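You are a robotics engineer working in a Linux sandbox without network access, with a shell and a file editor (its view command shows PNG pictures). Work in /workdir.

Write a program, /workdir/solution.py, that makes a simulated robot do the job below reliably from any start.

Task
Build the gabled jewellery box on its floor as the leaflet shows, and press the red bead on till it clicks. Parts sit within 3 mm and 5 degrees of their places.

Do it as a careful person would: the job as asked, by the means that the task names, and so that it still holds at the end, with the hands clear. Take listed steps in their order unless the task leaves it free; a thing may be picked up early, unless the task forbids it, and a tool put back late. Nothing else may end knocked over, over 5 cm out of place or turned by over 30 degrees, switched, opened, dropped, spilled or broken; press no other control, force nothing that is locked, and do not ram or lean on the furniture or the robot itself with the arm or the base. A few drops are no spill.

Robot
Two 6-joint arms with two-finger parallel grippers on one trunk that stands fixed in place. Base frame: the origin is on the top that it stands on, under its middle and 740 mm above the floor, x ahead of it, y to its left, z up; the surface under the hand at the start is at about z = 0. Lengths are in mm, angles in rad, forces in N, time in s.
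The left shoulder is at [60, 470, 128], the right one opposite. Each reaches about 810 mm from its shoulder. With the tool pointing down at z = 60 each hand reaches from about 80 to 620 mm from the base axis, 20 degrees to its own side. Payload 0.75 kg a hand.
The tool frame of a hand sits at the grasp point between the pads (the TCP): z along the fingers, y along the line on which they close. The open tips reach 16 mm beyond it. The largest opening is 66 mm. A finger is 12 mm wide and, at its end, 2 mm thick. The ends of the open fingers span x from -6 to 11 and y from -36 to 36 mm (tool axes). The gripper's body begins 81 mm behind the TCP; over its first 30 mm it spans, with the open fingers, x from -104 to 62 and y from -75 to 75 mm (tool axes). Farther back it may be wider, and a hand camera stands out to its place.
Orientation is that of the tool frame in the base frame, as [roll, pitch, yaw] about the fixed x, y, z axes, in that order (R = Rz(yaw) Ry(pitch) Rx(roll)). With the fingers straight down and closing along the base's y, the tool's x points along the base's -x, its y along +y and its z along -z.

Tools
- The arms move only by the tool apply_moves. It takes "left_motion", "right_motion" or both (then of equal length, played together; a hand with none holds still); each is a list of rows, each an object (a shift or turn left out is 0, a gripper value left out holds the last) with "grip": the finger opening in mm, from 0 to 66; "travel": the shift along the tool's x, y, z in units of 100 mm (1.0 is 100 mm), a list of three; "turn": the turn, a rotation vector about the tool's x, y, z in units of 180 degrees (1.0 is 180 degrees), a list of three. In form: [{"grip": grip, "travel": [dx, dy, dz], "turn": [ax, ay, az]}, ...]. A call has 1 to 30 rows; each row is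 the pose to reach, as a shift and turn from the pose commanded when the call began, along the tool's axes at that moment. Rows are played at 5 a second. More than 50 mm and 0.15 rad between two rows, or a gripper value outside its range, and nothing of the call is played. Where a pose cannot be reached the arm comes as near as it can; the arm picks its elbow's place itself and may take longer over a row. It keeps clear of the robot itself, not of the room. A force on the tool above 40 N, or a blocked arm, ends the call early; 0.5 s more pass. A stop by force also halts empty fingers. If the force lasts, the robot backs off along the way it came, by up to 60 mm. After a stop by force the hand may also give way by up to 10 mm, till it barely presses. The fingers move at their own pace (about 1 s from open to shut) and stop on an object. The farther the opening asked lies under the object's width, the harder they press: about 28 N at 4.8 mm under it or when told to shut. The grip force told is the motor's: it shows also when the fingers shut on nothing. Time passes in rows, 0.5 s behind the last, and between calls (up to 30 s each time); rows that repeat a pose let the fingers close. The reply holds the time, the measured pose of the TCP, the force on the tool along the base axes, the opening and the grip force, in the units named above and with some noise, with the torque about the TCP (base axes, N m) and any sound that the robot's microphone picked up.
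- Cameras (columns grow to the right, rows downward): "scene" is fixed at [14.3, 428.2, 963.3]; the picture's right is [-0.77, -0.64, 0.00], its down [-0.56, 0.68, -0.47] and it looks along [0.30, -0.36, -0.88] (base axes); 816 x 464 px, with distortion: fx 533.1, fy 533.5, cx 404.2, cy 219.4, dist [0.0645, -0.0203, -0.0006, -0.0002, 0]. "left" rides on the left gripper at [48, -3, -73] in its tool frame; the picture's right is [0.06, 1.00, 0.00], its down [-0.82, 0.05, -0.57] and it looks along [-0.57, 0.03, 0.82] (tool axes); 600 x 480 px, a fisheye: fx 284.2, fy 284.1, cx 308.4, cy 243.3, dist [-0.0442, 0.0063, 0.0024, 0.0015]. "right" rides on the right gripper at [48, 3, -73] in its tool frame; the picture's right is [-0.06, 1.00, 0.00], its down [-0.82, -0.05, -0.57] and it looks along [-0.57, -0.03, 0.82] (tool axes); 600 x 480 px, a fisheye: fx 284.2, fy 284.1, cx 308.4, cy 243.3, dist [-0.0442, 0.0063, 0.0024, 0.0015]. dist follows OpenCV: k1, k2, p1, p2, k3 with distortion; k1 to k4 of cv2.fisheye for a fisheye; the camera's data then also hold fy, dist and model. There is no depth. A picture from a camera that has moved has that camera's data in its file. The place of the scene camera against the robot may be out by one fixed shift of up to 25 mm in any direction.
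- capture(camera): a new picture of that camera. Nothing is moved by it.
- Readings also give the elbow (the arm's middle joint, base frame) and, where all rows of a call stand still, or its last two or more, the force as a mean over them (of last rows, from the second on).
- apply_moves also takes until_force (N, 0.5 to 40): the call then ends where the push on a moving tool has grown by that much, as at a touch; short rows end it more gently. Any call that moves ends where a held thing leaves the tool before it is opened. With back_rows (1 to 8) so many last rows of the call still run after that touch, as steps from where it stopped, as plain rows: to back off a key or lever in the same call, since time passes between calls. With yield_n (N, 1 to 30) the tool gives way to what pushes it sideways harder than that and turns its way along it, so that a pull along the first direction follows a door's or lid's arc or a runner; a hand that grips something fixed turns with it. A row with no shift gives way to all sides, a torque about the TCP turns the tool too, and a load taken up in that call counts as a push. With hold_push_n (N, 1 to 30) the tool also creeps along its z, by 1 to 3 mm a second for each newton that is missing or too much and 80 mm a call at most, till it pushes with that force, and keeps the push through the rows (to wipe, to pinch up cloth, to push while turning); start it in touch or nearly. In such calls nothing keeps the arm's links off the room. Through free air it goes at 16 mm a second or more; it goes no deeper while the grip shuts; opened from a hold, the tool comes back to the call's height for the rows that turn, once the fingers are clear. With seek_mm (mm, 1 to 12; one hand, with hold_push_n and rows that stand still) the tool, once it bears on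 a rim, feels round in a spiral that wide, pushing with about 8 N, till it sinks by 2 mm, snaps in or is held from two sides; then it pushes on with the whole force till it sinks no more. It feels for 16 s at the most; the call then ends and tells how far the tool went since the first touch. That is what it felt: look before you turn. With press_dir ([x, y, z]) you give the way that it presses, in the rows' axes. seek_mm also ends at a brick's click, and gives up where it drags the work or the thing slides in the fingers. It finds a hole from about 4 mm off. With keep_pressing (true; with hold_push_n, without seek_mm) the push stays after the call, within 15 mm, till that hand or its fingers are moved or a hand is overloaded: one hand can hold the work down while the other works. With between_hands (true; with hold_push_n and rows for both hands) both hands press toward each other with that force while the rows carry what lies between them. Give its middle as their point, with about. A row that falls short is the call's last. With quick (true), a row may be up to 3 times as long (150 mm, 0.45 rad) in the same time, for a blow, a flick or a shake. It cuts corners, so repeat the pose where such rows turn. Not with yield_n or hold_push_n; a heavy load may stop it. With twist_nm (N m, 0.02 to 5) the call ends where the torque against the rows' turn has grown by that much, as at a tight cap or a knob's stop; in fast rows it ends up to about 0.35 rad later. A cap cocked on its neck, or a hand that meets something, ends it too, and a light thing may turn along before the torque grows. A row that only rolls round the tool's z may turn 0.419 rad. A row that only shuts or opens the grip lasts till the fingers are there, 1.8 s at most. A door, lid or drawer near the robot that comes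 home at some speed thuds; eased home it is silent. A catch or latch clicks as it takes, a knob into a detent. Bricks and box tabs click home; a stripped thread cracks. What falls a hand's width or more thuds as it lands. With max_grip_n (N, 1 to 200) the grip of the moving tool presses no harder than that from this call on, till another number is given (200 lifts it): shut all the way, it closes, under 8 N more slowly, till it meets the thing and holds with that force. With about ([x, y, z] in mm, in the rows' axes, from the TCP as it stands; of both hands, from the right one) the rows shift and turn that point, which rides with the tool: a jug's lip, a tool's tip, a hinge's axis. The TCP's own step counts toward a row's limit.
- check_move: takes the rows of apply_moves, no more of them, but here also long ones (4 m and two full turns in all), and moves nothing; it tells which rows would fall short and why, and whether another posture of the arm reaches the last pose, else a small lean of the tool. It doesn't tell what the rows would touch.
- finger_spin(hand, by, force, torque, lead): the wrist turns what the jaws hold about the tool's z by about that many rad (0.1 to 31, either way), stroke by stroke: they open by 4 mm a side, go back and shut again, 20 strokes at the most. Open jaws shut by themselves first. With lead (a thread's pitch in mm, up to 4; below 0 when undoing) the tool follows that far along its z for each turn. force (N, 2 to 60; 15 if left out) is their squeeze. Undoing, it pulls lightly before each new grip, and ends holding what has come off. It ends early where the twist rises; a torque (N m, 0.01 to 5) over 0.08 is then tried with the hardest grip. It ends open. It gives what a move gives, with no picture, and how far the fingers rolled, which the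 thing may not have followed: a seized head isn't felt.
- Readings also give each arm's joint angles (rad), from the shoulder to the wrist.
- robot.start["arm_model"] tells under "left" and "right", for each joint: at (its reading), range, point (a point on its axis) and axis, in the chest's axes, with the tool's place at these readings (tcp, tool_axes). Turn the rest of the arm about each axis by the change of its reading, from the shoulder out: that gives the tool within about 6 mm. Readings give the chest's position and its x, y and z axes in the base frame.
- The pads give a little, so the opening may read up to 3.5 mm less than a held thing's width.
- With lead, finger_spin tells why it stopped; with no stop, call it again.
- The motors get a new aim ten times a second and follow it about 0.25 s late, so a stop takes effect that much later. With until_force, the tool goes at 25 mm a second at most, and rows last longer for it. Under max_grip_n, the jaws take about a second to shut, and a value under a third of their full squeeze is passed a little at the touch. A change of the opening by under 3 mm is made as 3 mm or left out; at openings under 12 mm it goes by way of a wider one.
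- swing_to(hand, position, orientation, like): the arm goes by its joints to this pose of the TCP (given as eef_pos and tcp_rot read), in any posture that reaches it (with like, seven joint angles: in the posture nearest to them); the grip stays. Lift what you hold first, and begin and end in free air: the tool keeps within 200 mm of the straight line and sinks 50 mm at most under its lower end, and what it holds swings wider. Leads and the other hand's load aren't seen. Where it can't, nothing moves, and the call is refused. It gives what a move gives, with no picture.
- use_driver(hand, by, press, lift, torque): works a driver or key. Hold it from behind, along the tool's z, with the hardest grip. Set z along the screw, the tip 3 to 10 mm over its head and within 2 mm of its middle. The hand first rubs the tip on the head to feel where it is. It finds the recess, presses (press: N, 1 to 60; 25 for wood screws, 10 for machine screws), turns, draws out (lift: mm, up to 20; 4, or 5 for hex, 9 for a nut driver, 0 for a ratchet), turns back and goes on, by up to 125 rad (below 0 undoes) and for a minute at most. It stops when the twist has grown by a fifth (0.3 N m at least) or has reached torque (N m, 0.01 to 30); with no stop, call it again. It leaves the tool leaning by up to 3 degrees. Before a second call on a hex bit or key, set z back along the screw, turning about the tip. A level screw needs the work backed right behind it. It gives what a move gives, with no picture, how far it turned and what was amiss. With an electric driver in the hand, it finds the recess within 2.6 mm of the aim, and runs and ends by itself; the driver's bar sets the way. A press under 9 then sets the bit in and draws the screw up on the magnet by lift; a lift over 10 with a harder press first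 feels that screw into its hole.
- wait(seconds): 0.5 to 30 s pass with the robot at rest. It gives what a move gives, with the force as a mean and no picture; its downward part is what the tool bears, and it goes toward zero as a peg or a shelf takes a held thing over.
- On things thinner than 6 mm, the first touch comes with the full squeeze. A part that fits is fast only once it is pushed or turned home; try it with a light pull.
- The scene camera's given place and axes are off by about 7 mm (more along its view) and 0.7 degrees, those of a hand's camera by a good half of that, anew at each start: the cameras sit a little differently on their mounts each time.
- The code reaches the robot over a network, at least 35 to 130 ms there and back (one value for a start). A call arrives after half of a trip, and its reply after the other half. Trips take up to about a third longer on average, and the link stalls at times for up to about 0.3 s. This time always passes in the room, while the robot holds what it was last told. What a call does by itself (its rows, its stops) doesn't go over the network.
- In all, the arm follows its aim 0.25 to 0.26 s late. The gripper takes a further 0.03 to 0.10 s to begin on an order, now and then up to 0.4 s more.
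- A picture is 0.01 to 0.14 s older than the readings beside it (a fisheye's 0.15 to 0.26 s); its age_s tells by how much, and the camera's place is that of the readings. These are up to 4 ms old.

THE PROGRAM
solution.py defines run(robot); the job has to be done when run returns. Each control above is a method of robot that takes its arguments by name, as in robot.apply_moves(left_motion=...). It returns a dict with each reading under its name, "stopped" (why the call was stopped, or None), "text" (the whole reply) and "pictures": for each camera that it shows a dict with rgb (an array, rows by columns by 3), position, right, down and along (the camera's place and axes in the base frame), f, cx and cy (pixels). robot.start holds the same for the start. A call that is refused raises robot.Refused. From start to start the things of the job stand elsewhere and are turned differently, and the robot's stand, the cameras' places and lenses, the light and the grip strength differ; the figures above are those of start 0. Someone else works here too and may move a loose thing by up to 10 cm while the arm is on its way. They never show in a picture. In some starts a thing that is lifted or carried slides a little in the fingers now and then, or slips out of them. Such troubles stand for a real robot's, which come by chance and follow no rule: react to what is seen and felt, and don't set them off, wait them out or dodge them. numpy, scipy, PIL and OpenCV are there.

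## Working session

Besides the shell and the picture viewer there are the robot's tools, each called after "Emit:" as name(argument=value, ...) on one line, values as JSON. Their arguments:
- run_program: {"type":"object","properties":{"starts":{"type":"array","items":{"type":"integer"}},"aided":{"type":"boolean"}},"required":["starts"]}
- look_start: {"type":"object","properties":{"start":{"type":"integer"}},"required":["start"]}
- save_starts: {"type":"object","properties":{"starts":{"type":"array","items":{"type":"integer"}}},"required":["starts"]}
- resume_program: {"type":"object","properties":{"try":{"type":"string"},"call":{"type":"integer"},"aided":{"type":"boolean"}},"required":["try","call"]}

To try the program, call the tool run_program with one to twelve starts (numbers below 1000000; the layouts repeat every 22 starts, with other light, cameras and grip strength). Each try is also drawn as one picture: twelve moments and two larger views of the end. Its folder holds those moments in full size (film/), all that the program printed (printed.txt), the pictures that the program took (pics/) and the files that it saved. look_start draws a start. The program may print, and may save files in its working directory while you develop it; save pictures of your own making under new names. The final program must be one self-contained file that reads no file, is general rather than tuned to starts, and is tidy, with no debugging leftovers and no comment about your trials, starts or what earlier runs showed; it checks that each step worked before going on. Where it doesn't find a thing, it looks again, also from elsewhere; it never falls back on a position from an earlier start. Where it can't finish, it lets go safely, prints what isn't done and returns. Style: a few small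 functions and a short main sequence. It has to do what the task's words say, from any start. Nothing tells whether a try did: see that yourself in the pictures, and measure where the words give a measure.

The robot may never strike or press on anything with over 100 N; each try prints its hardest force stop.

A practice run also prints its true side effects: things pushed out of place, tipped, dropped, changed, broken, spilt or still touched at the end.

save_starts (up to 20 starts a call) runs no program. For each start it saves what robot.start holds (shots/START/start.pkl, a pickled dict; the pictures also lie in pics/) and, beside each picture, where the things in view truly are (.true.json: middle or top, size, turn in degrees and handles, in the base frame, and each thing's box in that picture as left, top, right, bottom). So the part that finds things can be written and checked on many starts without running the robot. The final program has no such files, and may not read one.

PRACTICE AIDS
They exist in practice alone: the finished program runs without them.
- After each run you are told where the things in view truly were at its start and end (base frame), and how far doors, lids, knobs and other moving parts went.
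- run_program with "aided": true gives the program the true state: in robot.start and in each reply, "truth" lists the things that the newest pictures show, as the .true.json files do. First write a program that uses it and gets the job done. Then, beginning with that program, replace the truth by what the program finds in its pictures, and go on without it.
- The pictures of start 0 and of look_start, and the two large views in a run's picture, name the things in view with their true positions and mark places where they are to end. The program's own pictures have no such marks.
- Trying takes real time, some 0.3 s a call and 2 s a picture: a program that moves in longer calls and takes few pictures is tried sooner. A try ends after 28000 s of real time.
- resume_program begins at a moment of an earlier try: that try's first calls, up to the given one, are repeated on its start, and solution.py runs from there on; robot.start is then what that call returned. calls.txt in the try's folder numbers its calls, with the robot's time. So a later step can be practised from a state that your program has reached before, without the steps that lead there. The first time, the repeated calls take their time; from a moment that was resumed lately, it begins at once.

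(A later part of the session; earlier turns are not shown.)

```bash
cd /workdir && cat src/50_plan.py
```

```text
# ---------------------------------------------------------------- keeping clear

SHELF, BACK_WALL = 610, 290
TRUNK = lathe(*[(50, z) for z in range(0, 700, 15)])
PEDESTAL = lathe(*[(110, z) for z in (0, 25)], *[(75, z) for z in range(40, 190, 15)], sides=32)


@functools.cache
def hand_points(gap):
    """Points on a hand, the denser the nearer to the fingertips."""
    points = np.vstack([part.points() for part in hand_parts(pose(), gap)])
    return np.vstack([thinned(points, 13), points[points[:, 2] > -25]])


def carried_points(gap, part, held):
    """Points on a hand and on the part that it holds, if any, in the tool's frame."""
    load = [apply(inv(held), thinned(part.shape.points, 8))] if part else []
    return np.vstack([hand_points(round(gap)), *load])


class Room:
    """All that one arm has to keep clear of: the parts, the trunk, and the other arm in some postures."""

    def __init__(self, arm, parts, other=None, postures=()):
        robot = [apply(arm.root() @ inv(arm.shoulder), TRUNK)]
        for q in postures:
            robot += [other.forearm(q), apply(other.tool(q), hand_points(round(other.gap)))]
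        self.arm, self.robot = arm, cKDTree(np.vstack(robot))
        self.own_base = cKDTree(apply(shifted(arm.root(), -128 * Z), PEDESTAL))
        self.things = cKDTree(np.vstack([part.points() for part in parts]), balanced_tree=False)

    def clearance(self, points, most=26):
        """Distance from points to the furniture and the things, or to a margin round the robot."""
        near = [tree.query(points, distance_upper_bound=most + margin)[0].min() - margin
                for tree, margin in ((self.things, 0), (self.robot, 25), (self.own_base, 10))]
        return min(*near, points[:, 2].min(), SHELF - points[:, 2].max(), BACK_WALL - points[:, 0].max(), most)

    def clearance_at(self, q, load):
        """The clearance of the forearm and of load, which are points that ride with the tool."""
        return min(self.clearance(apply(self.arm.tool(q), load)), self.clearance(self.arm.forearm(q)))

    def passable(self, a, b, load, needed):
        """Whether the swing from a to b keeps the needed clearance."""
        way = travel_between(*self.arm.tool(np.array([np.linspace(a, b, 9)[:-1], np.linspace(a, b, 9)[1:]]))).sum()
        qs = np.linspace(a, b, int(way / 14) + 3)[1:]
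        return all(self.clearance_at(q, load) > needed(q) for q in RANDOM.permutation(qs))

    def retreats(self, q):
        """Postures farther from the work than q."""
        T = self.arm.tool(q)
        axes = [Z, unit((self.arm.root() - T)[:3, 3] * [1, 1, 0])]
        ways = np.array([(40, 0), (50, 50), (100, 0), (110, 90), (200, 40), (220, 170)]) @ axes
        return np.vstack([self.arm.joints(shifted(T, ways)), q - np.outer((0.12, 0.3, 0.6), np.eye(6)[1])])

    def route(self, goal, load):
        """Postures to swing through in order to get to goal, or None."""
        ends = np.array([self.arm.q, goal])
        tools, clear = self.arm.tool(ends), np.array([self.clearance_at(q, load) for q in ends])
        detours = ends.mean(0) + RANDOM.standard_normal((8, 6)) * 0.4 - 0.5 * np.eye(6)[1]
        stops = np.vstack([self.retreats(ends[0]), self.retreats(ends[1]), detours])
        stops = np.vstack([ends, stops[((LOWEST < stops) & (stops < HIGHEST)).all(1)]])
        for least, growth in ((25, 0.15), (12, 0.15), (8, 0.04)):
            def needed(q):
                return min(least, *(clear + growth * travel_between(tools, self.arm.tool(q)))) - 2
            route = clear[1] > 0 and shortest_way(stops, lambda a, b: self.passable(a, b, load, needed))
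            if route:
                return route
        return None


def travel_between(A, B):
    """About how far the farthest point of a hand goes between two tool poses."""
    distance, degrees = gap_between(A, B)
    return distance + 2 * degrees


def shortest_way(stops, passable):
    """The shortest chain of passable steps from the first of the stops to the second, or None."""
    costs, proven = np.abs(stops - stops[:, None]).max(2) + 0.5, set()
    while True:
        before, way = dijkstra(costs, indices=0, return_predecessors=True)[1], [1]
        while way[0] > 0:
            way.insert(0, before[way[0]])
        if way[0] < 0:
            return None
        for step in itertools.pairwise(way):
            if step not in proven and not passable(*stops[list(step)]):
                costs[step] = 0
                break
            proven.add(step)
        else:
            return list(stops[way[1:]])


# ---------------------------------------------------------------- grasps

def pinches(xs, ys, zs, axes, width):
    return [(point, axis, width) for point in itertools.product(xs, ys, zs) for axis in axes]


PAD = np.array([2., 0., 9.])
LIFT, HOVER, SLACK, SCOOP = 45., 28., 12, 50
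AROUND = [turn(Z, degrees) @ X for degrees in range(0, 180, 30)]
PINCHES = {'post': pinches([0], [0], [52, 64], [X, Y], 16),
           'long wall': pinches([0], [0], [15, 60], [X], 5), 'short wall': pinches([0], [0], [15, 60], [X], 5),
           'insert': pinches([0], [0], [42], [X], 7), 'frame': pinches([0], [0], [19], [X], 16),
           'gable': pinches([0], [0], [28], [X], 5), 'panel': pinches([3], [0], [16], [Y], 22),
           'beam': pinches([0], [0], [10.5], [X], 17) + pinches([0], [0], [20], AROUND, 5),
           'bead': pinches([0], [0], [12.5], AROUND, 16)}
SPARE_PINCHES = {
    'post': pinches([0], [0], [10, 24, 38], [X, Y], 16),
    'long wall': pinches([0], [-70, -40, 0, 40, 70], [5, 70], [X], 5) + pinches([0], [-70, 70], [37.5], [X], 5),
    'short wall': pinches([0], [-31, 0, 31], [5, 70], [X], 5) + pinches([0], [-31, 31], [37.5], [X], 5),
    'insert': pinches([-35, 35], [0], [18], [X], 4) + pinches([0], [-68.5, 68.5], [18], [Y], 4)
    + pinches([-32, 32], [0], [13], [Z], 26) + pinches([0], [-50, 50], [42], [X], 7),
    'frame': pinches([0], [-89, 89], [4], [Z], 8) + pinches([0], [-40, 40], [19], [X], 16),
    'gable': pinches([0], [-20, 20], [20.5], [X], 5) + pinches([0], [-33, 33], [4.5], [X], 5)
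    + pinches([0], [0], [-1.7], [X], 5) + pinches([-5.5, 0, 5.5], [0], [54], [Y], 5),
    'panel': pinches([-26, 26], [-83, -45, 45, 83], [2.5], [Z], 5) + pinches([0], [-83, 83], [2.5], [Z], 5),
    'beam': pinches([0], [-50, 50], [0, 5.3, 10.5], [X], 17) + pinches([-3, 3], [-35, 35], [5.3], [Z], 11),
    'bead': pinches([0], [0], [12.5], AROUND, 16) + pinches([-3.5], [0], [3.5, 10], [Y], 16)}


def records(grasps):
    """Each grasp has the tool's pose in the part's frame once it holds, and the pose and opening that it shuts from."""
    fields = [('held', float, (4, 4)), ('start', float, (4, 4)), ('width', float), ('opening', float), ('cost', float)]
    return np.array(grasps, fields).view(np.recarray)


def clears(kind, T, opening):
    return SHAPES[kind].depth(apply(T, hand_points(opening))).max() < -1


def pinch_poses(kind, point, axis, width, degrees):
    """Poses of the tool, so many degrees apart, in which the pads pinch a point and the hand clears the part."""
    down = X if axis[2] else -Z
    axes = np.array([np.c_[np.cross(s * axis, down), s * axis, down] for s in SIGNS])
    poses = pose(axes[:, None] @ turn(Y, np.arange(-180, 180, degrees)), point).reshape(-1, 4, 4) @ pose(p=-PAD)
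    return [T for T in poses if clears(kind, T, width + 3)]


@functools.cache
def usual_grasps(kind):
    """The grasps that are fit for putting a part in. Fingers that come from the side would hide the bead."""
    return records([(T, T, width, width + SLACK, 6 * (width < PINCHES[kind][0][2]))
                    for point, axis, width in PINCHES[kind] for T in pinch_poses(kind, point, axis, width, 5)
                    if kind != 'bead' or T[2, 2] < -0.85])


@functools.cache
def all_grasps(kind):
    return records(usual_grasps(kind).tolist() + [
        (T, T, width, width + SLACK, 2)
        for point, axis, width in SPARE_PINCHES[kind] for T in pinch_poses(kind, point, axis, width, 10)])


@functools.cache
def scoops(kind):
    """Grasps that begin askew, with one finger under a free edge, which it lifts as it shuts."""
    found = []
    for grasp, s, degrees in itertools.product(all_grasps(kind), SIGNS, (0, 15, 28, 36)):
        edge = grasp.held @ pose(turn(X, -s * degrees), (0, s * (grasp.width / 2 + 2), 4))
        start = edge @ pose(p=(0, -s * SCOOP / 2, -4))
        if grasp.cost and kind != 'bead' and clears(kind, start, SCOOP):
            found.append((grasp.held, start, grasp.width, SCOOP, 2.5 + (degrees / 30) ** 2))
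    return records(found)


@functools.cache
def touches(kind):
    """Poses in which both fingertips stand on a face of a thin plate."""
    opening, level = (40, 11) if kind == 'gable' else (55, 37.5)
    poses = [pose(turn(Y, 90 * s) @ pointing(azimuth, tilt), (-2.5 * s, 0, level)) @ pose(p=(-2, 0, -17 - 0.09 * abs(tilt)))
             for s in SIGNS for azimuth in range(0, 360, 180 if kind == 'gable' else 45) for tilt in range(-30, 46, 15)]
    return records([(T, T, 0, opening, 1 - abs(T[0, 2])) for T in poses])


def pokes():
    """Poses in which the shut fingertips stand on top of the bead."""
    poses = [pose(pointing(azimuth, tilt), (16.5 + tilt / 15) * Z) @ pose(p=(-2, 0, -16))
             for azimuth in range(0, 360, 15) for tilt in range(0, 31, 5)]
    return records([(T, T, 0, 0, 10 * (1 + T[2, 2])) for T in poses])


def is_usual(kind, held):
    distance, degrees = gap_between(held @ pose(p=PAD), usual_grasps(kind).held @ pose(p=PAD))
    return ((distance < 12) & (degrees < 18)).any()


# ---------------------------------------------------------------- getting hold of a part

def awkwardness(T):
    """Grows as the hand's camera comes to lie above the fingers, where they hide what is under them."""
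    return 2 * np.maximum(T[..., 2, 0], 0) + 0.5 * np.maximum(T[..., 2, 2] + 0.6, 0)


def way_out(T):
    """Straight up for fingers that stand side by side, else back along them."""
    return Z if abs(T[2, 1]) < 0.3 and T[2, 2] < 0 else -T[:3, 2]


def headroom(T, opening):
    points = apply(T, hand_points(opening))
    return (points[:, 2] - ground(points)).min()


def tightness(room, T, q, rise, opening):
    """Grows as the open hand comes near to something on its way in to T; inf if it is too near."""
    if headroom(T, opening) < 0.5:
        return np.inf
    hand = hand_points(opening)
    tips, rest = hand[hand[:, 2] > -5], hand[hand[:, 2] <= -5]
    near = min(room.clearance(apply(T, rest), 14), room.clearance(apply(T, tips), 10) + 4)
    if near > 4.5:
        before = np.vstack([apply(shifted(T, away * way_out(T)), hand) for away in (12, 30, rise)])
        near = min(near, room.clearance(before, 14) + 2 * (way_out(T)[2] < 1), room.clearance(room.arm.forearm(q)) - 10)
    return (max(14 - near, 0) / 8) ** 2 if near > 4.5 else np.inf


class Holds:
    """The grasps that one arm could get on a part, with the rough cost of getting each, and a closer check."""

    def __init__(self, room, part, grasps, costs=0, check=lambda k: 0, meetings=None):
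        self.room, self.arm, self.part, self.grasps, self.meetings = room, room.arm, part, grasps, meetings
        self.costs, self.check = grasps.cost + costs, functools.cache(check)


def holding(room):
    arm = room.arm
    return Holds(room, arm.load, records([(arm.grasp, arm.grasp, arm.opening - SLACK, arm.opening, 0)]))


def taking(room, part, grasps):
    starts = part.T @ grasps.start
    q, strain = room.arm.postures(starts, LIFT)
    return Holds(room, part, grasps, strain + 0.1 * awkwardness(starts),
                 lambda k: tightness(room, starts[k], q[k], LIFT, grasps.opening[k]))


def meeting_places(room, part, held, count):
    """Poses in the free air between the arms in which one of them can hold a part, and their costs."""
    places = pose(Rotation.random(1500, RANDOM).as_matrix(), RANDOM.uniform((-170, 20, 200), (-90, 120, 280), (1500, 3)))
    places = places @ part.shape.centred
    q, costs = room.arm.postures(places @ held)
    costs = costs + awkwardness(places @ held) / 4 + gap_between(part.T, places)[1] / 300
    points = thinned(carried_points(0, part, held), 20)
    free = [k for k in np.argsort(costs)[:count] if costs[k] < np.inf and room.clearance_at(q[k], points) > 25]
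    return places[free], costs[free]


def receiving(giving, rooms, grasps):
    """How the other arm could take a part out of the hand that a plan has given it to."""
    own, room = sorted(rooms, key=lambda room: room.arm is not giving.arm)
    part, (places, costs) = giving.part, meeting_places(own, giving.part, giving.grasp.held, 250)
    starts = places[:, None] @ grasps.held
    q, strain = room.arm.postures(starts)
    costs = costs[:, None] + strain + awkwardness(starts) / 4
    best = costs.argmin(0)
    giver, offered = cKDTree(apply(giving.grasp.held, hand_points(giving.grasp.width + SLACK))), cKDTree(part.shape.points)

    def check(k):
        hand = hand_points(grasps.opening[k])
        there, before = apply(grasps.held[k] @ pose(p=np.outer((0, -LIFT), Z)), hand)
        near = min(tree.query(points, distance_upper_bound=55)[0].min() - more
                   for tree, points, more in ((giver, there, 0), (giver, before, 22), (offered, before, -10)))
        return (max(26 - near, 0) / 10) ** 2 if near > 12 and room.clearance_at(q[best[k], k], hand) > 20 else np.inf
    return Holds(room, part, grasps, costs.min(0), check, places[best])


# ---------------------------------------------------------------- plans

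class Plan:
    """How one arm gets hold of a part, where it brings it, and what for: to seat, put down, drag, press or hold it."""

    def __init__(self, holds, k, goal, cost, purpose):
        self.arm, self.part, self.grasp = holds.arm, holds.part, holds.grasps[k]
        self.meeting = None if holds.meetings is None else holds.meetings[k]
        self.goal, self.cost, self.purpose = goal, cost, purpose


def plans_to_hold(options):
    """Plans that get hold of a part at all, each unlike those before it, and roughly the easiest first."""
    found = []
    for cost, i, k in sorted((cost, i, k) for i, holds in enumerate(options) for k, cost in enumerate(holds.costs) if cost < np.inf):
        holds, start = options[i], options[i].grasps.start[k]
        if any(arm is holds.arm and np.abs((start - T) * [25, 25, 25, 1]).max() < 8 for arm, T in found):
            continue
        if holds.check(k) < np.inf:
            found.append((holds.arm, start))
            yield Plan(holds, k, None, cost + holds.check(k), 'hold')


def direct_plan(options, goals, rise=LIFT, purpose='seat'):
    """The easiest plan that brings a part to one of some goals in one grasp, or None."""
    best, least = None, np.inf
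    for holds in options:
        ends = goals[:, None] @ holds.grasps.held
        q, strain = holds.arm.postures(ends, rise)
        costs = holds.costs + strain + awkwardness(ends) + gap_between(holds.part.T, goals)[1][:, None] / 600
        for g, k in zip(*np.unravel_index(np.argsort(costs, None)[:400], costs.shape)):
            if costs[g, k] + 0.1 < least and costs[g, k] + holds.check(k) + 0.1 < least:
                cost = costs[g, k] + holds.check(k) + tightness(holds.room, ends[g, k], q[g, k], rise, holds.grasps.opening[k])
                if cost < least:
                    best, least = Plan(holds, k, goals[g], cost, purpose), cost
    return best


def resting_places(part, room):
    """Poses in which a part would stand flat and free, on the board or on the table before it."""
    spots = np.mgrid[-230:101:25, -250:301:25].reshape(2, -1).T
    places = np.array([at(x, y, 0, degrees) for x, y in spots for degrees in range(0, 360, 30)])
    levels = ground(apply(places, block(*zip(part.shape.low - 5, part.shape.high + 5))))
    places[:, 2, 3] = levels[:, 0] - part.shape.low[2]
    places = places[(np.ptp(levels, axis=1) == 0) & (levels[:, 0] <= BOARD_TOP)]
    near = room.things.query(apply(shifted(places, 12 * Z), thinned(part.shape.points, 14)), distance_upper_bound=11.5)
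    return places[np.isinf(near[0]).all(1)]


def ease(arm, poses, held, costs):
    """For each of some poses of a part, the least cost at which an arm gets there with one of some grasps."""
    some = np.flatnonzero(np.isfinite(costs) & (held[:, :3, 2] @ poses[0, 2, :3] < 0.3))
    some = some[::len(some) // 30 + 1]
    tools = poses[:, None] @ held[some]
    return (arm.postures(tools, LIFT)[1] + 0.5 * awkwardness(tools) + costs[some]).min(1, initial=np.inf)


def plan_by_way_of_table(options, rooms, goals, rise, lean=np.eye(4)):
    """A plan that puts a part down where an arm can take it anew for its goal, or None."""
    part, found = options[0].part, []
    grasps, places = usual_grasps(part.kind), resting_places(part, rooms[0])
    ends = goals[:, None] @ grasps.held
    costs = np.min([ease(holds.arm, places @ lean, holds.grasps.held, holds.costs) for holds in options], 0)
    costs += np.min([ease(room.arm, places, grasps.held, grasps.cost + (room.arm.postures(ends, rise)[1] + awkwardness(ends)).min(0))
                     for room in rooms], 0)
    for k in np.argsort(costs)[:60]:
        plan = costs[k] < np.inf and direct_plan(options, places[k][None] @ lean, purpose='put down')
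        onward = plan and direct_plan([taking(room, new_part(part.kind, places[k]), grasps) for room in rooms], goals, rise)
        if onward:
            plan.cost += onward.cost
            found.append(plan)
        if len(found) > 3:
            break
    return min(found, key=lambda plan: plan.cost, default=None)


def plan_to_right(options, rooms, goals, rise):
    """A plan that sets an overturned bead down so that it tips onto its base, or else onto its side; or None."""
    leans = [pose(turn(Y, degrees), 9.5 * Z) @ SHAPES['bead'].centred for degrees in (22, 112)]
    return next(filter(None, (plan_by_way_of_table(options, rooms, goals, rise, lean) for lean in leans)), None)


def plan_by_way_of_hands(options, rooms, goals, rise):
    """A plan that gets hold of a part, if possible so that the other arm can take it over for its goal; or None."""
    plans = sorted(itertools.islice(plans_to_hold(options), 30), key=lambda plan: plan.cost)
    for plan in plans[:10]:
        if plan.cost < plans[0].cost + 2.5 and direct_plan([receiving(plan, rooms, usual_grasps(plan.part.kind))], goals, rise):
            return plan
    return plans[RANDOM.integers(2) % len(plans)] if plans else None


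def rescues(rooms, part):
    """All the ways of taking a part from where it lies."""
    return [taking(room, part, grasps) for room in rooms for grasps in (all_grasps(part.kind), scoops(part.kind)) if len(grasps)]


def plan_to_drag(rooms, part):
    """A plan that slides a lying plate on, along a free way, toward where it overhangs the board; or None."""
    centre, outline = part.middle(), thinned(part.shape.points, 5)
    level = Rotation.align_vectors([np.sign(part.T[2, 0]) * Z], [part.T[:3, 0]])[0].as_matrix() @ part.T[:3, :3]
    flat = pose(level) @ part.shape.centred
    heading = np.degrees(np.arctan2(level[1, 1], level[0, 1]))

    def placed(stop):
        return at(*100 * stop[:2], BOARD_TOP + 2.5, 100 * stop[2]) @ flat

    def crowding(stop):
        points = apply(placed(stop), outline) * [1, 1, 0] + (BOARD_TOP + 8) * Z
        return np.isfinite(rooms[0].things.query(points, distance_upper_bound=7.5)[0]).sum()

    def passable(a, b):
        counts = [crowding(stop) for stop in np.linspace(a, b, int(10 * norm(b - a)) + 2)]
        return counts[-1] == 0 and (np.diff(counts) <= 2).all()

    start = np.r_[centre[:2], 0] / 100
    turns = (np.arange(0, 360, 45) - heading + 180) % 360 - 180
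    ends = np.array([(0, y, degrees) for y in range(-300, 381, 20) for degrees in turns if abs(degrees) < 100]) / 100
    ends[:, 0] = [(BOARD_X[0] + max(-apply(placed(end), outline)[:, 0].min() - 22, 20)) / 100 for end in ends]
    detours = np.c_[RANDOM.uniform(-1.4, 1.1, 200), RANDOM.uniform(-3.8, 3.8, 200), RANDOM.choice(turns, 200) / 100]
    detours = detours[np.argsort(norm(detours - start, axis=1))]
    detours = [stop for stop in detours if crowding(stop) == 0][:16]
    if part.kind == 'gable':
        ends = np.vstack([ends, start + RANDOM.uniform(-1, 1, (40, 3)) * [0.4, 0.4, 0.9]])
    ends = [end for end in ends[np.argsort(norm(ends - start, axis=1))] if crowding(end) == 0 and norm(end - start) > 0.06]
    options = [taking(room, part, touches(part.kind)) for room in rooms]
    for end in ends[:20]:
        way = shortest_way(np.array([start, end, *detours]), passable)
        plan = way and direct_plan(options, placed(way[0])[None], purpose='drag')
        if plan and any(plans_to_hold(rescues(rooms, new_part(part.kind, placed(end))))):
            return plan
    return None


def plans_from_rest(rooms, part, step):
    """Plans for a part that lies somewhere, from the plainest to the most roundabout; each may be None."""
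    options, rise = [taking(room, part, usual_grasps(part.kind)) for room in rooms], step.depth + HOVER
    if part.kind == 'bead' and step.has_entered(part):
        yield direct_plan([taking(room, part, pokes()) for room in rooms], part.T[None], purpose='press')
    yield direct_plan(options, step.goals_for(part), rise)
    yield part.kind in STEADY and plan_by_way_of_table(options, rooms, step.goals, rise)
    yield part.kind == 'bead' and plan_to_right(rescues(rooms, part), rooms, step.goals, rise)
    yield plan_by_way_of_hands(rescues(rooms, part), rooms, step.goals, rise)
    yield part.kind in PLATES and plan_to_drag(rooms, part)


def plans_from_hand(rooms, part, step):
    """Plans for the part that the first room's arm holds, in the same order."""
    arm, options, rise = rooms[0].arm, [holding(rooms[0])], step.depth + HOVER
    kept = Plan(options[0], 0, step.nearest_goal(part.T), 0, 'seat')
    yield step.has_entered(part) and kept
    yield is_usual(part.kind, arm.grasp) and arm.setbacks < 3 and direct_plan(options, step.goals, rise)
    yield part.kind in STEADY and plan_by_way_of_table(options, rooms, step.goals, rise)
    yield part.kind == 'bead' and plan_to_right(options, rooms, step.goals, rise)
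    yield direct_plan([receiving(kept, rooms, usual_grasps(part.kind))], step.goals, rise)
    yield plan_by_way_of_hands([receiving(kept, rooms, all_grasps(part.kind))], rooms, step.goals, rise)
    yield part.kind in STEADY and direct_plan(options, step.goals, rise)


# ---------------------------------------------------------------- choosing viewpoints

def viewpoints(arm, room, target, points, parts, others):
    """Postures, best first, from which an arm's camera sees points near a target, across the views from others."""
    azimuth, tilt, away = (a.ravel() for a in np.meshgrid(range(-180, 180, 10), range(5, 85, 10), (80, 120, 170, 240)))
    T = pose(pointing(azimuth, tilt), target) @ pose(p=-away[:, None] * Z)
    q, strain = arm.postures(T)
    eyes = (T @ arm.mount)[:, :3, 3]
    sight = unit(target - eyes)
    costs = 0.3 * strain + norm(target - eyes, axis=1) / 130 + 2 * (sight[:, 2] + 0.5) ** 2
    costs += sum(1.5 * (sight @ unit(target - eye)) ** 2 for eye in others)
    found = []
    for k in np.argsort(costs)[:np.isfinite(costs).sum()]:
        if len(found) < 25 and room.clearance_at(q[k], hand_points(66)) > 25:
            hidden = trace(parts, eyes[k], unit(points - eyes[k]))[0] < norm(points - eyes[k], axis=1) - 2
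            found.append((costs[k] + 3 * hidden.mean(), k))
    return [q[k] for _, k in sorted(found)]
```

```bash
cd /workdir && sed -n 1,290p src/60_work.py
```

```text
# ---------------------------------------------------------------- the workshop

PARK = ((250, 480, 270), 0, 0)
SURVEY = [((280, 260, 270), -60, -15), ((280, 300, 200), 40, 0), ((310, 130, 200), -90, 15), ((230, 60, 210), -10, 25),
          ((370, 340, 190), -150, 5), ((370, 100, 190), -75, 45), ((210, 280, 190), 15, 35)]
COUNTS = {'frame': 1, 'insert': 1, 'panel': 2, 'long wall': 2, 'short wall': 2, 'gable': 2, 'beam': 1, 'post': 4, 'bead': 1}
HELD_STILL = (1, 0.7, 1, 0.01, 0.02, 0.01)
HELD = (2, 0.7, 2, 0.02, 0.08, 0.02)
LOOSELY_HELD = (4, 1, 4, 0.03, 0.15, 0.03)
IN_AIR = (3, 3, 3, 0.04, 0.04, 0.04)
AT_REST = (4, 4, 1.5, 0.03, 0.03, 0.08)
TRIALS = (0, 0, 0.7, -0.7, 0, 1.3, -1.3, 0.7, -0.7, 0, 2, -2)
SURE, EMPTY = 0.4, 1.5


class Lost(Trouble):
    """A part is not where it was thought to be."""

    def __init__(self, part, what='is not where it was'):
        super().__init__(f'the {part.kind} {what}')
        self.part = part


class Workshop:
    """The two arms and what is known of the parts."""

    def __init__(self, robot):
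        self.arms = [Arm(robot, 'left'), Arm(robot, 'right')]
        self.parts = standing_parts()
        self.fixed, self.unsure, self.strays = self.parts[:2], set(), set()

    def holder(self):
        return next((arm for arm in self.arms if arm.load), None)

    def other(self, arm):
        return self.arms[arm is self.arms[0]]

    def without(self, part):
        return [each for each in self.parts if each is not part]

    # ------------------------------------------------------------ getting about

    def posture(self, arm, place, azimuth, tilt):
        """Joint angles for a pose that is given for the left arm in the robot's base frame."""
        T = pose(pointing(azimuth * arm.sign, tilt), np.multiply(place, (1, arm.sign, 1)))
        return solve_chain(inv(arm.shoulder) @ T)

    def room(self, arm):
        return Room(arm, self.without(arm.load), self.other(arm), [self.other(arm).q])

    def bulk(self, arm):
        return carried_points(arm.gap, arm.load, arm.grasp)

    def route(self, arm, q):
        return self.room(arm).route(q, self.bulk(arm))

    def travel(self, arm, q):
        route = self.route(arm, q)
        if route is None:
            raise Trouble(f'no clear way for the {arm.side} arm')
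        for q in route:
            arm.swing(q)
        if arm.load:
            arm.load.T = arm.tool() @ inv(arm.grasp)

    def park(self, arm):
        q = self.posture(arm, *PARK)
        if np.abs(q - arm.q).max() > 0.1:
            self.travel(arm, q)

    # ------------------------------------------------------------ looking

    def look(self, *arms):
        reply = arms[0].rest()
        for arm in self.arms:
            arm.read(reply)
            if arm.load:
                arm.load.T = arm.tool() @ inv(arm.grasp)
        return [arm.look(self.other(arm)) for arm in arms]

    def sight_kit(self, arm):
        """Lets an arm learn from one picture of the kit; gives the view if it has."""
        view, = self.look(arm)
        view.spread = np.repeat((60, 0.1) if len(arm.sightings) < 4 else (5, 0.02), 3)
        locate_camera(view, self.parts, 40 if len(arm.sightings) < 2 else 4)
        if view.match < SURE:
            return []
        arm.learn(view)
        view.expected, view.spread = view.T, np.repeat((0.3, 0.001), 3)
        return [view]

    def calibrate(self):
        """Lets each arm look at the kit from all sides, and learn from it where its hand truly is."""
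        views = []
        for arm in self.arms[::-1]:
            arm.swing(self.posture(arm, *PARK))
        for arm in self.arms:
            for k, (place, azimuth, tilt) in enumerate(SURVEY * 2):
                if len(arm.sightings) < len(SURVEY):
                    with contextlib.suppress(Trouble):
                        arm.swing(self.posture(arm, place + 25 * Z * (k // len(SURVEY)), azimuth, tilt))
                        views += self.sight_kit(arm)
            arm.swing(self.posture(arm, *PARK))
            if len(arm.sightings) < 4:
                raise Trouble(f'the {arm.side} camera does not find the kit')
        return views

    def survey(self):
        """Views of the whole table from both hands, from somewhat other places each time."""
        views = []
        for arm in self.arms:
            self.park(self.other(arm))
            arm.grip(66)
            for place, azimuth, tilt in SURVEY:
                q = self.posture(arm, place + RANDOM.uniform(-25, 25, 3) + 30 * Z, azimuth + RANDOM.uniform(-15, 15), tilt)
                if arm.strain(q) < np.inf and self.room(arm).clearance_at(q, hand_points(66)) > 25 and self.route(arm, q):
                    self.travel(arm, q)
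                    views += self.look(arm)
            self.park(arm)
        fit(views, self.parts, reaches=(5, 3), trusted=self.fixed)
        return views

    def missing(self):
        return [kind for kind, count in COUNTS.items() for _ in range(count - sum(p.kind == kind for p in self.parts))]

    def revise(self, part, views):
        """Follows a loose part that has shifted a little, and forgets a part that the views do not show."""
        others, trial = self.without(part), new_part(part.kind, part.T)
        views = best_views(views, part, others, 3)
        quality, = fit(views, others + [trial], {trial: (own_frame(part), AT_REST)}, (8, 5, 3))
        if part in self.fixed:
            if quality < 0.5 * SURE and Evidence(views, others).gain(part) < -300:
                self.fixed.remove(part)
                self.parts.remove(part)
        elif quality < 0.6 * SURE:
            self.parts.remove(part)
        elif quality > SURE and max(gap_between(part.T, trial.T)) > 3:
            part.T = trial.T

    def find_missing(self, views):
        """Checks the known parts against the views, and searches for all that are missing."""
        for part in self.parts[2:]:
            self.revise(part, views)
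        evidence = Evidence(views, self.parts)
        for kind in self.missing():
            part, quality = search(kind, evidence, TABLE)
            if quality > 0.6 * SURE:
                self.parts.append(part)
                self.unsure.add(part)
                if kind not in STEADY or part.T[2, 2] < 0.9:
                    self.strays.add(part)
                evidence.add(part)

    def face(self, arm, room, target, points, parts, others):
        """Brings an arm's camera to a good viewpoint."""
        for q in viewpoints(arm, room, target, points, parts, others):
            if self.route(arm, q):
                return self.travel(arm, q)
        raise Trouble('no place to look from')

    def views_of(self, part):
        """Close views of a part from three sides."""
        arm, views = min(self.arms, key=lambda arm: norm(arm.root()[:3, 3] - part.middle())), []
        self.park(self.other(arm))
        arm.grip(66)
        for _ in range(3):
            self.face(arm, self.room(arm), part.middle(), thinned(part.points(), 10), self.parts, [v.T[:3, 3] for v in views])
            views += self.look(arm)
        fit(views, self.parts, reaches=(5, 3), trusted=self.fixed)
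        return views

    def inspect(self, part):
        """Finds a loose part anew from near by."""
        evidence = Evidence(self.views_of(part), self.without(part))
        found, quality = search(part.kind, evidence, NEARBY + part.middle())
        if quality < 0.8 * SURE:
            raise Lost(part)
        if norm(found.middle() - part.middle()) < 12:
            self.unsure.discard(part)
        part.T = found.T

    def locate(self, part, views, frame, spread, props={}):
        """Fits a part that lies near where it was thought to be, with its props; searches wider if that fails.

        A bead shows few of its edges between the fingers, so there less is asked of a near fit.
        """
        credit = 0.5 * SURE if part.kind == 'bead' and self.holder() else 0
        expected, fits = part.T, [(0.6 * SURE, {each: each.T for each in [part, *props]})]
        for wide, bonus in ((False, credit), (True, -0.4 * SURE)):
            if wide:
                part.T = Evidence(views, self.without(part)).climb(part.shape, frame, expected, 3 * np.array(spread))
            free = {part: (part.T @ inv(expected) @ frame, spread)}
            for each, (seat, play) in props.items():
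                each.T, free[each] = seat, (seat, play)
            quality = fit(views, self.parts, free, (12, 8, 5, 3)[wide:], self.fixed)[0]
            fits.append((quality + bonus, {each: each.T for each in free}))
            if quality + bonus > SURE:
                break
        quality, poses = max(fits, key=lambda tried: tried[0])
        for each, T in poses.items():
            each.T = T
        if poses is fits[0][1]:
            raise Lost(part)
        return quality

    def measure(self, arm, step=None, spread=HELD):
        """Finds, with both cameras, how the part lies in the fingers and where the step's supports stand."""
        views = self.look(arm, self.other(arm))
        self.locate(arm.load, views, arm.tool() @ pose(p=PAD), spread, step.props() if step else {})
        arm.grasp = inv(arm.load.T) @ arm.tool()
        return views

    def watch(self, arm, part, T, lowest, supports):
        """Brings the other arm's camera to where it sees the part go in at pose T."""
        watcher, there = self.other(arm), new_part(part.kind, T)
        hands = hand_parts(T @ arm.grasp, arm.gap)
        points = np.vstack([thinned(each.points(), 12) for each in [there, *supports]])
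        target = there.middle() - 0.25 * np.ptp(there.points()[:, 2]) * Z
        room = Room(watcher, self.parts, arm, arm.joints(between(arm.tool(), lowest @ arm.grasp, [0, 0.5, 1])))
        eye = (T @ arm.grasp @ arm.mount)[:3, 3]
        self.face(watcher, room, target, points, self.without(part) + [there] + hands, [eye])

    def examine(self, arm, step):
        """Finds anew how a part lies in the fingers, with the other hand's camera brought near."""
        part, watcher = arm.load, self.other(arm)
        self.park(watcher)
        watcher.grip(66)
        if not step.is_over(part, 4, 0):
            places = meeting_places(self.room(arm), part, arm.grasp, 40)[0]
            self.travel(arm, arm.joints(places[0] @ arm.grasp))
        self.face(watcher, self.room(watcher), part.middle(), thinned(part.points(), 10), self.parts + arm.hand(), [arm.camera()[:3, 3]])
        views = self.measure(arm, spread=LOOSELY_HELD)
        part.T = likeliest_twin(part, Evidence(views, self.without(part)).gain).T
        arm.grasp = inv(part.T) @ arm.tool()
        self.unsure.discard(part)

    # ------------------------------------------------------------ handling

    def reach_for(self, plan):
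        """Brings the open fingers to a part, after a look whether that still lies where it did; gives the way back."""
        arm, part, grasp = plan.arm, plan.part, plan.grasp
        planned = part.T
        way = -(planned @ grasp.start)[:3, 2] if self.holder() else way_out(planned @ grasp.start)
        arm.grip(grasp.opening)
        self.travel(arm, arm.joints(shifted(planned @ grasp.start, LIFT * way)))
        self.locate(part, self.look(arm), own_frame(part), IN_AIR if self.holder() else AT_REST)
        if np.greater(gap_between(planned, part.T), 8).any():
            raise Trouble(f'the {part.kind} has moved')
        T = part.T @ grasp.start
        arm.slide(shifted(T, 14 * way))
        arm.slide(T, -3 * Z * (plan.purpose == 'drag' or headroom(T, grasp.opening) < 2))
        if gap_between(arm.tool(), T)[0] > 6:
            arm.back_off(LIFT * way)
            raise Lost(part)
        return way

    def take(self, plan, step):
        """Takes a part from where it lies, or out of the other hand."""
        arm, part, grasp, giver = plan.arm, plan.part, plan.grasp, self.holder()
        self.park(arm if giver else self.other(arm))
        if giver:
            self.travel(giver, giver.joints(plan.meeting @ giver.grasp))
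        way, askew = self.reach_for(plan), grasp.opening == SCOOP
        arm.grip(0)
        if not max(grasp.width - 4.5, EMPTY) < arm.gap < grasp.width + 2 + 12 * askew:
            arm.grip(grasp.opening)
            arm.back_off(LIFT * way)
            raise Lost(part)
        x = untwist(inv(part.T @ grasp.start @ pose(p=PAD)) @ arm.tool() @ pose(p=PAD)) * [1, 0, 1, 0, 1, 0]
        arm.load, arm.grasp = part, grasp.held @ pose(p=PAD) @ twist(x) @ pose(p=-PAD)
        arm.opening, arm.setbacks = grasp.width + SLACK, 0
        if giver:
            giver.load = None
            giver.grip(giver.opening)
            giver.back_off(-LIFT * giver.tool()[:3, 2])
        elif not step.has_entered(part):
            arm.back_off((LIFT + 30 * askew) * Z)

    def drag(self, plan):
        """Slides a lying plate under two fingertips."""
        arm, part = plan.arm, plan.part
        self.park(self.other(arm))
        self.reach_for(plan)
        self.unsure.add(part)
        start, part.T = part.T, plan.goal
        arm.slide(plan.goal @ plan.grasp.held, 3 * unit((plan.goal @ plan.grasp.held - start @ plan.grasp.held)[:3, 3]) - 4 * Z)
        arm.slide(arm.tool())
        arm.back_off(LIFT * Z)
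```

```bash
cd /workdir && sed -n 290,530p src/60_work.py; cat src/90_main.py; cat dev/t20.py; cat dev/t30.py; cat dev/see.py
```

```text
        arm.back_off(LIFT * Z)

    def release(self, arm):
        part, arm.load = arm.load, None
        part.T = arm.tool() @ inv(arm.grasp)
        self.unsure.add(part)
        arm.grip(arm.opening)
        arm.back_off(LIFT * way_out(arm.tool()))

    def put_down(self, plan):
        arm = plan.arm
        self.park(self.other(arm))
        self.travel(arm, arm.joints(shifted(plan.goal @ arm.grasp, LIFT * Z)))
        with contextlib.suppress(Lost):
            self.measure(arm)
        arm.slide(shifted(plan.goal @ arm.grasp, 12 * Z))
        arm.slide(shifted(plan.goal @ arm.grasp, -1 * Z))
        self.release(arm)

    def put_aside(self, arm):
        """Puts the held part down where there is room, or else on what lies under it."""
        room = self.room(arm)
        plan = direct_plan([holding(room)], resting_places(arm.load, room), purpose='put down')
        if plan:
            return self.put_down(plan)
        points = apply(arm.tool(), self.bulk(arm))
        arm.back_off(min((surface(self.without(arm.load), points) - points[:, 2]).max() + 2, 0) * Z)
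        self.release(arm)

    # ------------------------------------------------------------ putting in

    def line_up(self, arm, step, entry, aside):
        """Brings the held part to just over its way in."""
        for k in range(10):
            goal = shifted(entry() @ pose(p=aside * X), 3.5 * Z - 0.3 * arm.outward())
            if np.abs(step.misses(arm.load, goal)[:, :2]).max() > 3.5:
                goal = shifted(goal, 7 * Z)
            misses = step.misses(arm.load, goal)
            miss, slack = misses.mean(0), step.slack * (1 + k / 8)
            straight = gap_between(arm.load.T, goal)[1] < 1 + k / 8 and np.ptp(misses, axis=0).max() < 2 * slack
            if straight and np.abs(misses[:, :2]).max() < slack and abs(miss[2]) < 2.5:
                return
            share = 0.7 if norm(miss) < 3 else 1
            arm.come_down(arm.aim_along(share * miss) if straight else arm.aim_for(between(arm.load.T, goal, share) @ arm.grasp))
            self.measure(arm, step, HELD_STILL)

    def enter(self, arm, step, entry, aside):
        """Tries once to get the held part started in its place; comes up again if it does not go."""
        self.line_up(arm, step, entry, aside)
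        free = arm.aim
        arm.sink((step.misses(arm.load, entry())[:, 2].mean() - 5) * Z)
        for k in range(4):
            self.measure(arm, step)
            misses = step.misses(arm.load, entry())
            if misses[:, 2].min() > 2.2:
                return True
            if step.stir and k < 3:
                arm.stir(misses.mean(0) * [1, 1, 0] - 0.7 * arm.outward() - 0.5 * Z, step.stir)
            elif k == 0 and misses[:, 2].min() > 0.8:
                arm.sink(-3 * Z)
            else:
                break
        arm.come_down(free)
        self.measure(arm, step)
        return False

    def put_in(self, plan, step):
        arm, part = plan.arm, plan.part

        def entry():
            return shifted(step.offset() @ plan.goal, step.depth * Z)

        self.park(self.other(arm))
        entered = step.has_entered(part)
        if not entered:
            arm.clicked = self.other(arm).clicked = False
            self.travel(arm, arm.joints(shifted(entry(), HOVER * Z) @ arm.grasp))
        self.watch(arm, part, part.T if entered else shifted(entry(), 4 * Z), plan.goal, step.props())
        self.measure(arm, step)
        if not entered:
            arm.come_down(arm.aim_for(shifted(entry(), 14 * Z) @ arm.grasp))
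            self.measure(arm, step, HELD_STILL)
        goal = step.place(part)
        trials = TRIALS[:4] if step.kind == 'bead' else TRIALS
        if not entered and not any(self.enter(arm, step, entry, aside) for aside in trials):
            arm.setbacks += 2 * (step.kind in STEADY)
            raise Trouble(f'the {step.kind} does not go in')
        self.lower(arm, step, goal)
        self.release(arm)
        with contextlib.suppress(Lost):
            self.check(step, part, self.look(arm, self.other(arm)))

    def press(self, plan, step):
        """Bears straight down on the bead, harder and harder, till it clicks or the fingertips slip off."""
        arm = plan.arm
        self.park(self.other(arm))
        self.reach_for(plan)
        self.unsure.add(plan.part)
        for force in (3, 6, 10, 14, 18, 22, 25, 28, 31):
            arm.bear(force)
            if arm.clicked or gap_between(arm.tool(), plan.part.T @ plan.grasp.held)[0] > 7:
                break
        arm.bear(force / 3)
        arm.bear(1)
        arm.back_off(LIFT * Z)
        if arm.clicked:
            self.tick_off(step, plan.part)

    def lower(self, arm, step, goal):
        """Lets a part that has entered down to its seat in stages, and eases it on where it sticks."""
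        stuck, stride = 0, 8
        while stuck < 3:
            miss, free = step.misses(arm.load, goal).mean(0), arm.aim
            if miss[2] > -1.3:
                break
            way = np.r_[0.7 * miss[:2], max(miss[2] - 1.5, -stride)]
            arm.sink(way)
            with contextlib.suppress(Lost):
                self.measure(arm, step)
            left = step.misses(arm.load, goal).mean(0)
            stride = 16
            if left[2] - miss[2] < -0.35 * way[2] and left[2] < -1.3:
                stuck, stride = stuck + 1, 6
                if way[2] < -8:
                    arm.play([(free + arm.aim) / 2])
                arm.stir(left * [1, 1, 0], 4)
                with contextlib.suppress(Lost):
                    self.measure(arm, step)

    def check(self, step, part, views):
        """Takes a step as done if the views show its part seated, and the bead only if it has clicked."""
        goal = step.place(part)
        part.T = shifted(goal, max(part.T[2, 3] - goal[2, 3] - 3, 0) * Z)
        self.locate(part, views, own_frame(part), (2, 2, 3, 0.03, 0.03, 0.05), step.props())
        distance, degrees = gap_between(part.T, step.place(part))
        silent = step.kind == 'bead' and not any(arm.clicked for arm in self.arms)
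        if silent or max(distance / 2.4, degrees / 4) > 1 + step.misfits / 20:
            step.misfits += 1
            return
        if step.kind in PLAY:
            part.T = goal
            fit(views, self.parts, {part: (goal, np.array(PLAY[step.kind]) * [2, 2, 1, 1, 1, 1])}, (5, 3), self.fixed)
        self.tick_off(step, part)

    def tick_off(self, step, part):
        step.part, step.seat = part, part.T
        self.fixed.append(part)
        self.unsure.discard(part)

    # ------------------------------------------------------------ what to do next

    def plan(self, step, parts):
        """The plainest and easiest plan for one of a step's parts, or for the one that is held."""
        arms = sorted(self.arms, key=lambda arm: arm is not self.holder())
        planner = plans_from_hand if self.holder() else plans_from_rest
        for plans in zip(*[planner([Room(arm, self.without(part)) for arm in arms], part, step) for part in parts]):
            if any(plans):
                return min(filter(None, plans), key=lambda plan: plan.cost)
        arms[0].setbacks += 2
        raise Lost(parts[0], 'is out of reach')

    def carry_out(self, plan, step):
        if plan.purpose == 'drag':
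            return self.drag(plan)
        if plan.purpose == 'press':
            return self.press(plan, step)
        if not plan.arm.load:
            self.take(plan, step)
        if plan.purpose == 'hold' or (plan.part in self.strays and step.kind in TWINS):
            self.unsure.add(plan.part)
            self.strays.discard(plan.part)
        elif plan.purpose == 'seat':
            self.put_in(plan, step)
        else:
            self.put_down(plan)

    def make_sure(self, part, step):
        """Has a close look at a part whose pose is in doubt."""
        if self.holder():
            self.examine(self.holder(), step)
        elif step.is_over(part, 6, 5):
            self.check(step, part, self.views_of(part))
            self.unsure.discard(part)
        else:
            self.inspect(part)

    def work_on(self, step):
        """Does the next thing that a step needs. A part that lies within the box comes before its like."""
        arm = self.holder()
        parts = [arm.load] if arm else [part for part in self.parts if part.kind == step.kind and part not in self.fixed]
        parts = [part for part in parts if (np.abs(part.points()[:, :2]) < (60, 100)).all(1).any()] or parts
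        doubtful = [part for part in parts if part in self.unsure]
        if arm and arm.setbacks > 5:
            self.put_aside(arm)
        elif doubtful:
            self.make_sure(doubtful[0], step)
        elif not arm and step.kind in self.missing() and (step.searches < 3 or not parts):
            step.searches += 1
            self.find_missing(self.survey())
        else:
            self.carry_out(self.plan(step, parts), step)

    def recover(self, trouble, step):
        """Notes what a trouble has put in doubt, and gets the hands clear."""
        arm = self.holder()
        if arm:
            arm.grip(0)
            arm.load.T, arm.setbacks = arm.tool() @ inv(arm.grasp), arm.setbacks + 1
            self.unsure.add(arm.load)
            if arm.gap < EMPTY:
                self.dropped(arm, step)
        elif isinstance(trouble, Lost) and trouble.part in self.unsure:
            self.parts.remove(trouble.part)
        elif isinstance(trouble, Lost):
            self.unsure.add(trouble.part)
        for arm in self.arms:
            inside = arm.load and step.has_entered(arm.load)
            if not inside and self.room(arm).clearance_at(arm.q, self.bulk(arm)) < 15:
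                with contextlib.suppress(Trouble):
                    arm.back_off(HOVER * (Z if arm.load else way_out(arm.tool())))

    def dropped(self, arm, step):
        """A part that has left the fingers is looked for in its place if it was over that, else everywhere."""
        part, arm.load = arm.load, None
        if step.is_over(part, 6, 5):
            part.T = step.place(part)
        else:
            self.parts.remove(part)

    def clear_away(self):
        """Lets go of what is still held, and takes both hands away from the box."""
        with contextlib.suppress(Trouble):
            if self.holder():
                self.put_aside(self.holder())
        for arm in self.arms * 2:
            with contextlib.suppress(Trouble):
                self.park(arm)


# ---------------------------------------------------------------- the job

EFFORTS = 45


def build(shop, steps):
    """Works on the first step that is not done, till all are or one has had all its efforts."""
    while undone := [step for step in steps if step.part not in shop.fixed]:
        step = undone[0]
        step.efforts += 1
        if step.efforts > EFFORTS:
            raise Trouble(f'the {step.kind} could not be put in')
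        try:
            shop.work_on(step)
        except Trouble as trouble:
            print(f'{step.kind}: {trouble}')
            shop.recover(trouble, step)


def run(robot):
    shop, steps = Workshop(robot), instructions()
    try:
        shop.find_missing(shop.calibrate())
        build(shop, steps)
    except Trouble as trouble:
        print(f'Giving up: {trouble}')
    shop.clear_away()
    undone = [step.kind for step in steps if step.part not in shop.fixed]
    print(f'Not done: {", ".join(undone)}.' if undone else 'The box is built and its bead is pressed on.')
from see import *
ims=[]
for run,n in (('030_start12',161),('030_start12',161)):
    rec,parts,views=load(folder(run)+'/v%03d.pkl'%n); p0=parts[rec['part']]; known=[p for p in parts if p is not p0]
    ev=Evidence(views,known); out=[]
    for k in range(2):
        p,q=search('bead',ev,NEARBY+p0.middle()+np.random.uniform(-4,4,3)); out.append('q%.2f g%.0f up%s'%(q,ev.gain(p),p.T[:3,2]))
    print(run,p.middle(),out,flush=True)
    for v in views: ims.append(overlay(v,[p],scale=6,hits=False,hands=False,crop=(v.pixels(p.middle()[None])[0],22),gamma=0.7))
rec,parts,views=load(folder('030_start12')+'/v163.pkl'); p=parts[rec['part']]
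for v in views: 
    for m in (0,1): ims.append(overlay(v,[p]*m,scale=3,hits=False,hands=False,crop=(v.pixels(p.middle()[None])[0],44),gamma=0.6))
sheet(ims,6)
from see import *
ims=[]
for a in sys.argv[1:]:
    run,n=a.split(':'); rec,parts,views=load(folder(run)+'/v%03d.pkl'%int(n))
    part=parts[rec['part']]
    for v in (views*3)[:3]:
        P=part.middle()[None]; d=norm(v.T[:3,3]-P[0])
        r=int(284*15/d)
        ims.append(cv2.resize(overlay(v,[],scale=5,hits=False,hands=False,crop=(v.pixels(P)[0],r),label='',gamma=0.7),(200,200)))
        cv2.putText(ims[-1],a[9:]+' %.0f'%d,(3,14),0,0.45,(0,255,255),1)
        ims.append(cv2.resize(overlay(v,[part],scale=5,hits=False,hands=True,crop=(v.pixels(P)[0],r),label='',gamma=0.7),(200,200),interpolation=cv2.INTER_AREA))
sheet(ims,6)
from draw import *
import os
def load(path):
    rec=pickle.load(open(path,'rb')); parts=[new_part(*p) for p in rec['parts']]; views=[]
    for d in rec['views']:
        v=View.__new__(View); v.__dict__.update(d); v.rgb=cv2.imdecode(d['rgb'],1).astype(np.float32); v.hands=[Part('robot',PALM if h else FINGER,T) for h,T in d['hands']]; views.append(v)
    return rec,parts,views
def folder(r): return r if os.path.isdir(r) else sorted(glob.glob(f'/workdir/runs/{r}*'))[0]
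if __name__=='__main__':
    o=dict(a.split('=') for a in sys.argv[2:] if '=' in a); ims=[]; R=float(o.get('r',110)); S=float(o.get('s',2))
    for n in [a for a in sys.argv[2:] if '=' not in a]:
        rec,parts,views=load(folder(sys.argv[1])+'/v%03d.pkl'%int(n)); p=parts[rec['part']]
        for k,v in enumerate(views):
            if 'v' in o and k!=int(o['v']): continue
            c=v.pixels(apply(p.T,np.array([[0,0,float(o['z'])]])) if 'z' in o else p.middle()[None])[0]
            raw='raw' in o
            ims.append(overlay(v,[] if raw else parts,scale=S,hits='hits' in o,hands='hands' in o,crop=(c,R) if R else None,label=f'{n} {v.side}',gamma=float(o.get('g',0.7))))
    sheet(ims,int(o.get('c',2)))
```

```bash
cd /workdir/dev && export OMP_NUM_THREADS=1 && python3 t30.py 038_start10:175 038_start14:156 040_start9:3 040_start34:3 040_start34:44 039_start12:3 && echo ok
```

```text
ok
```

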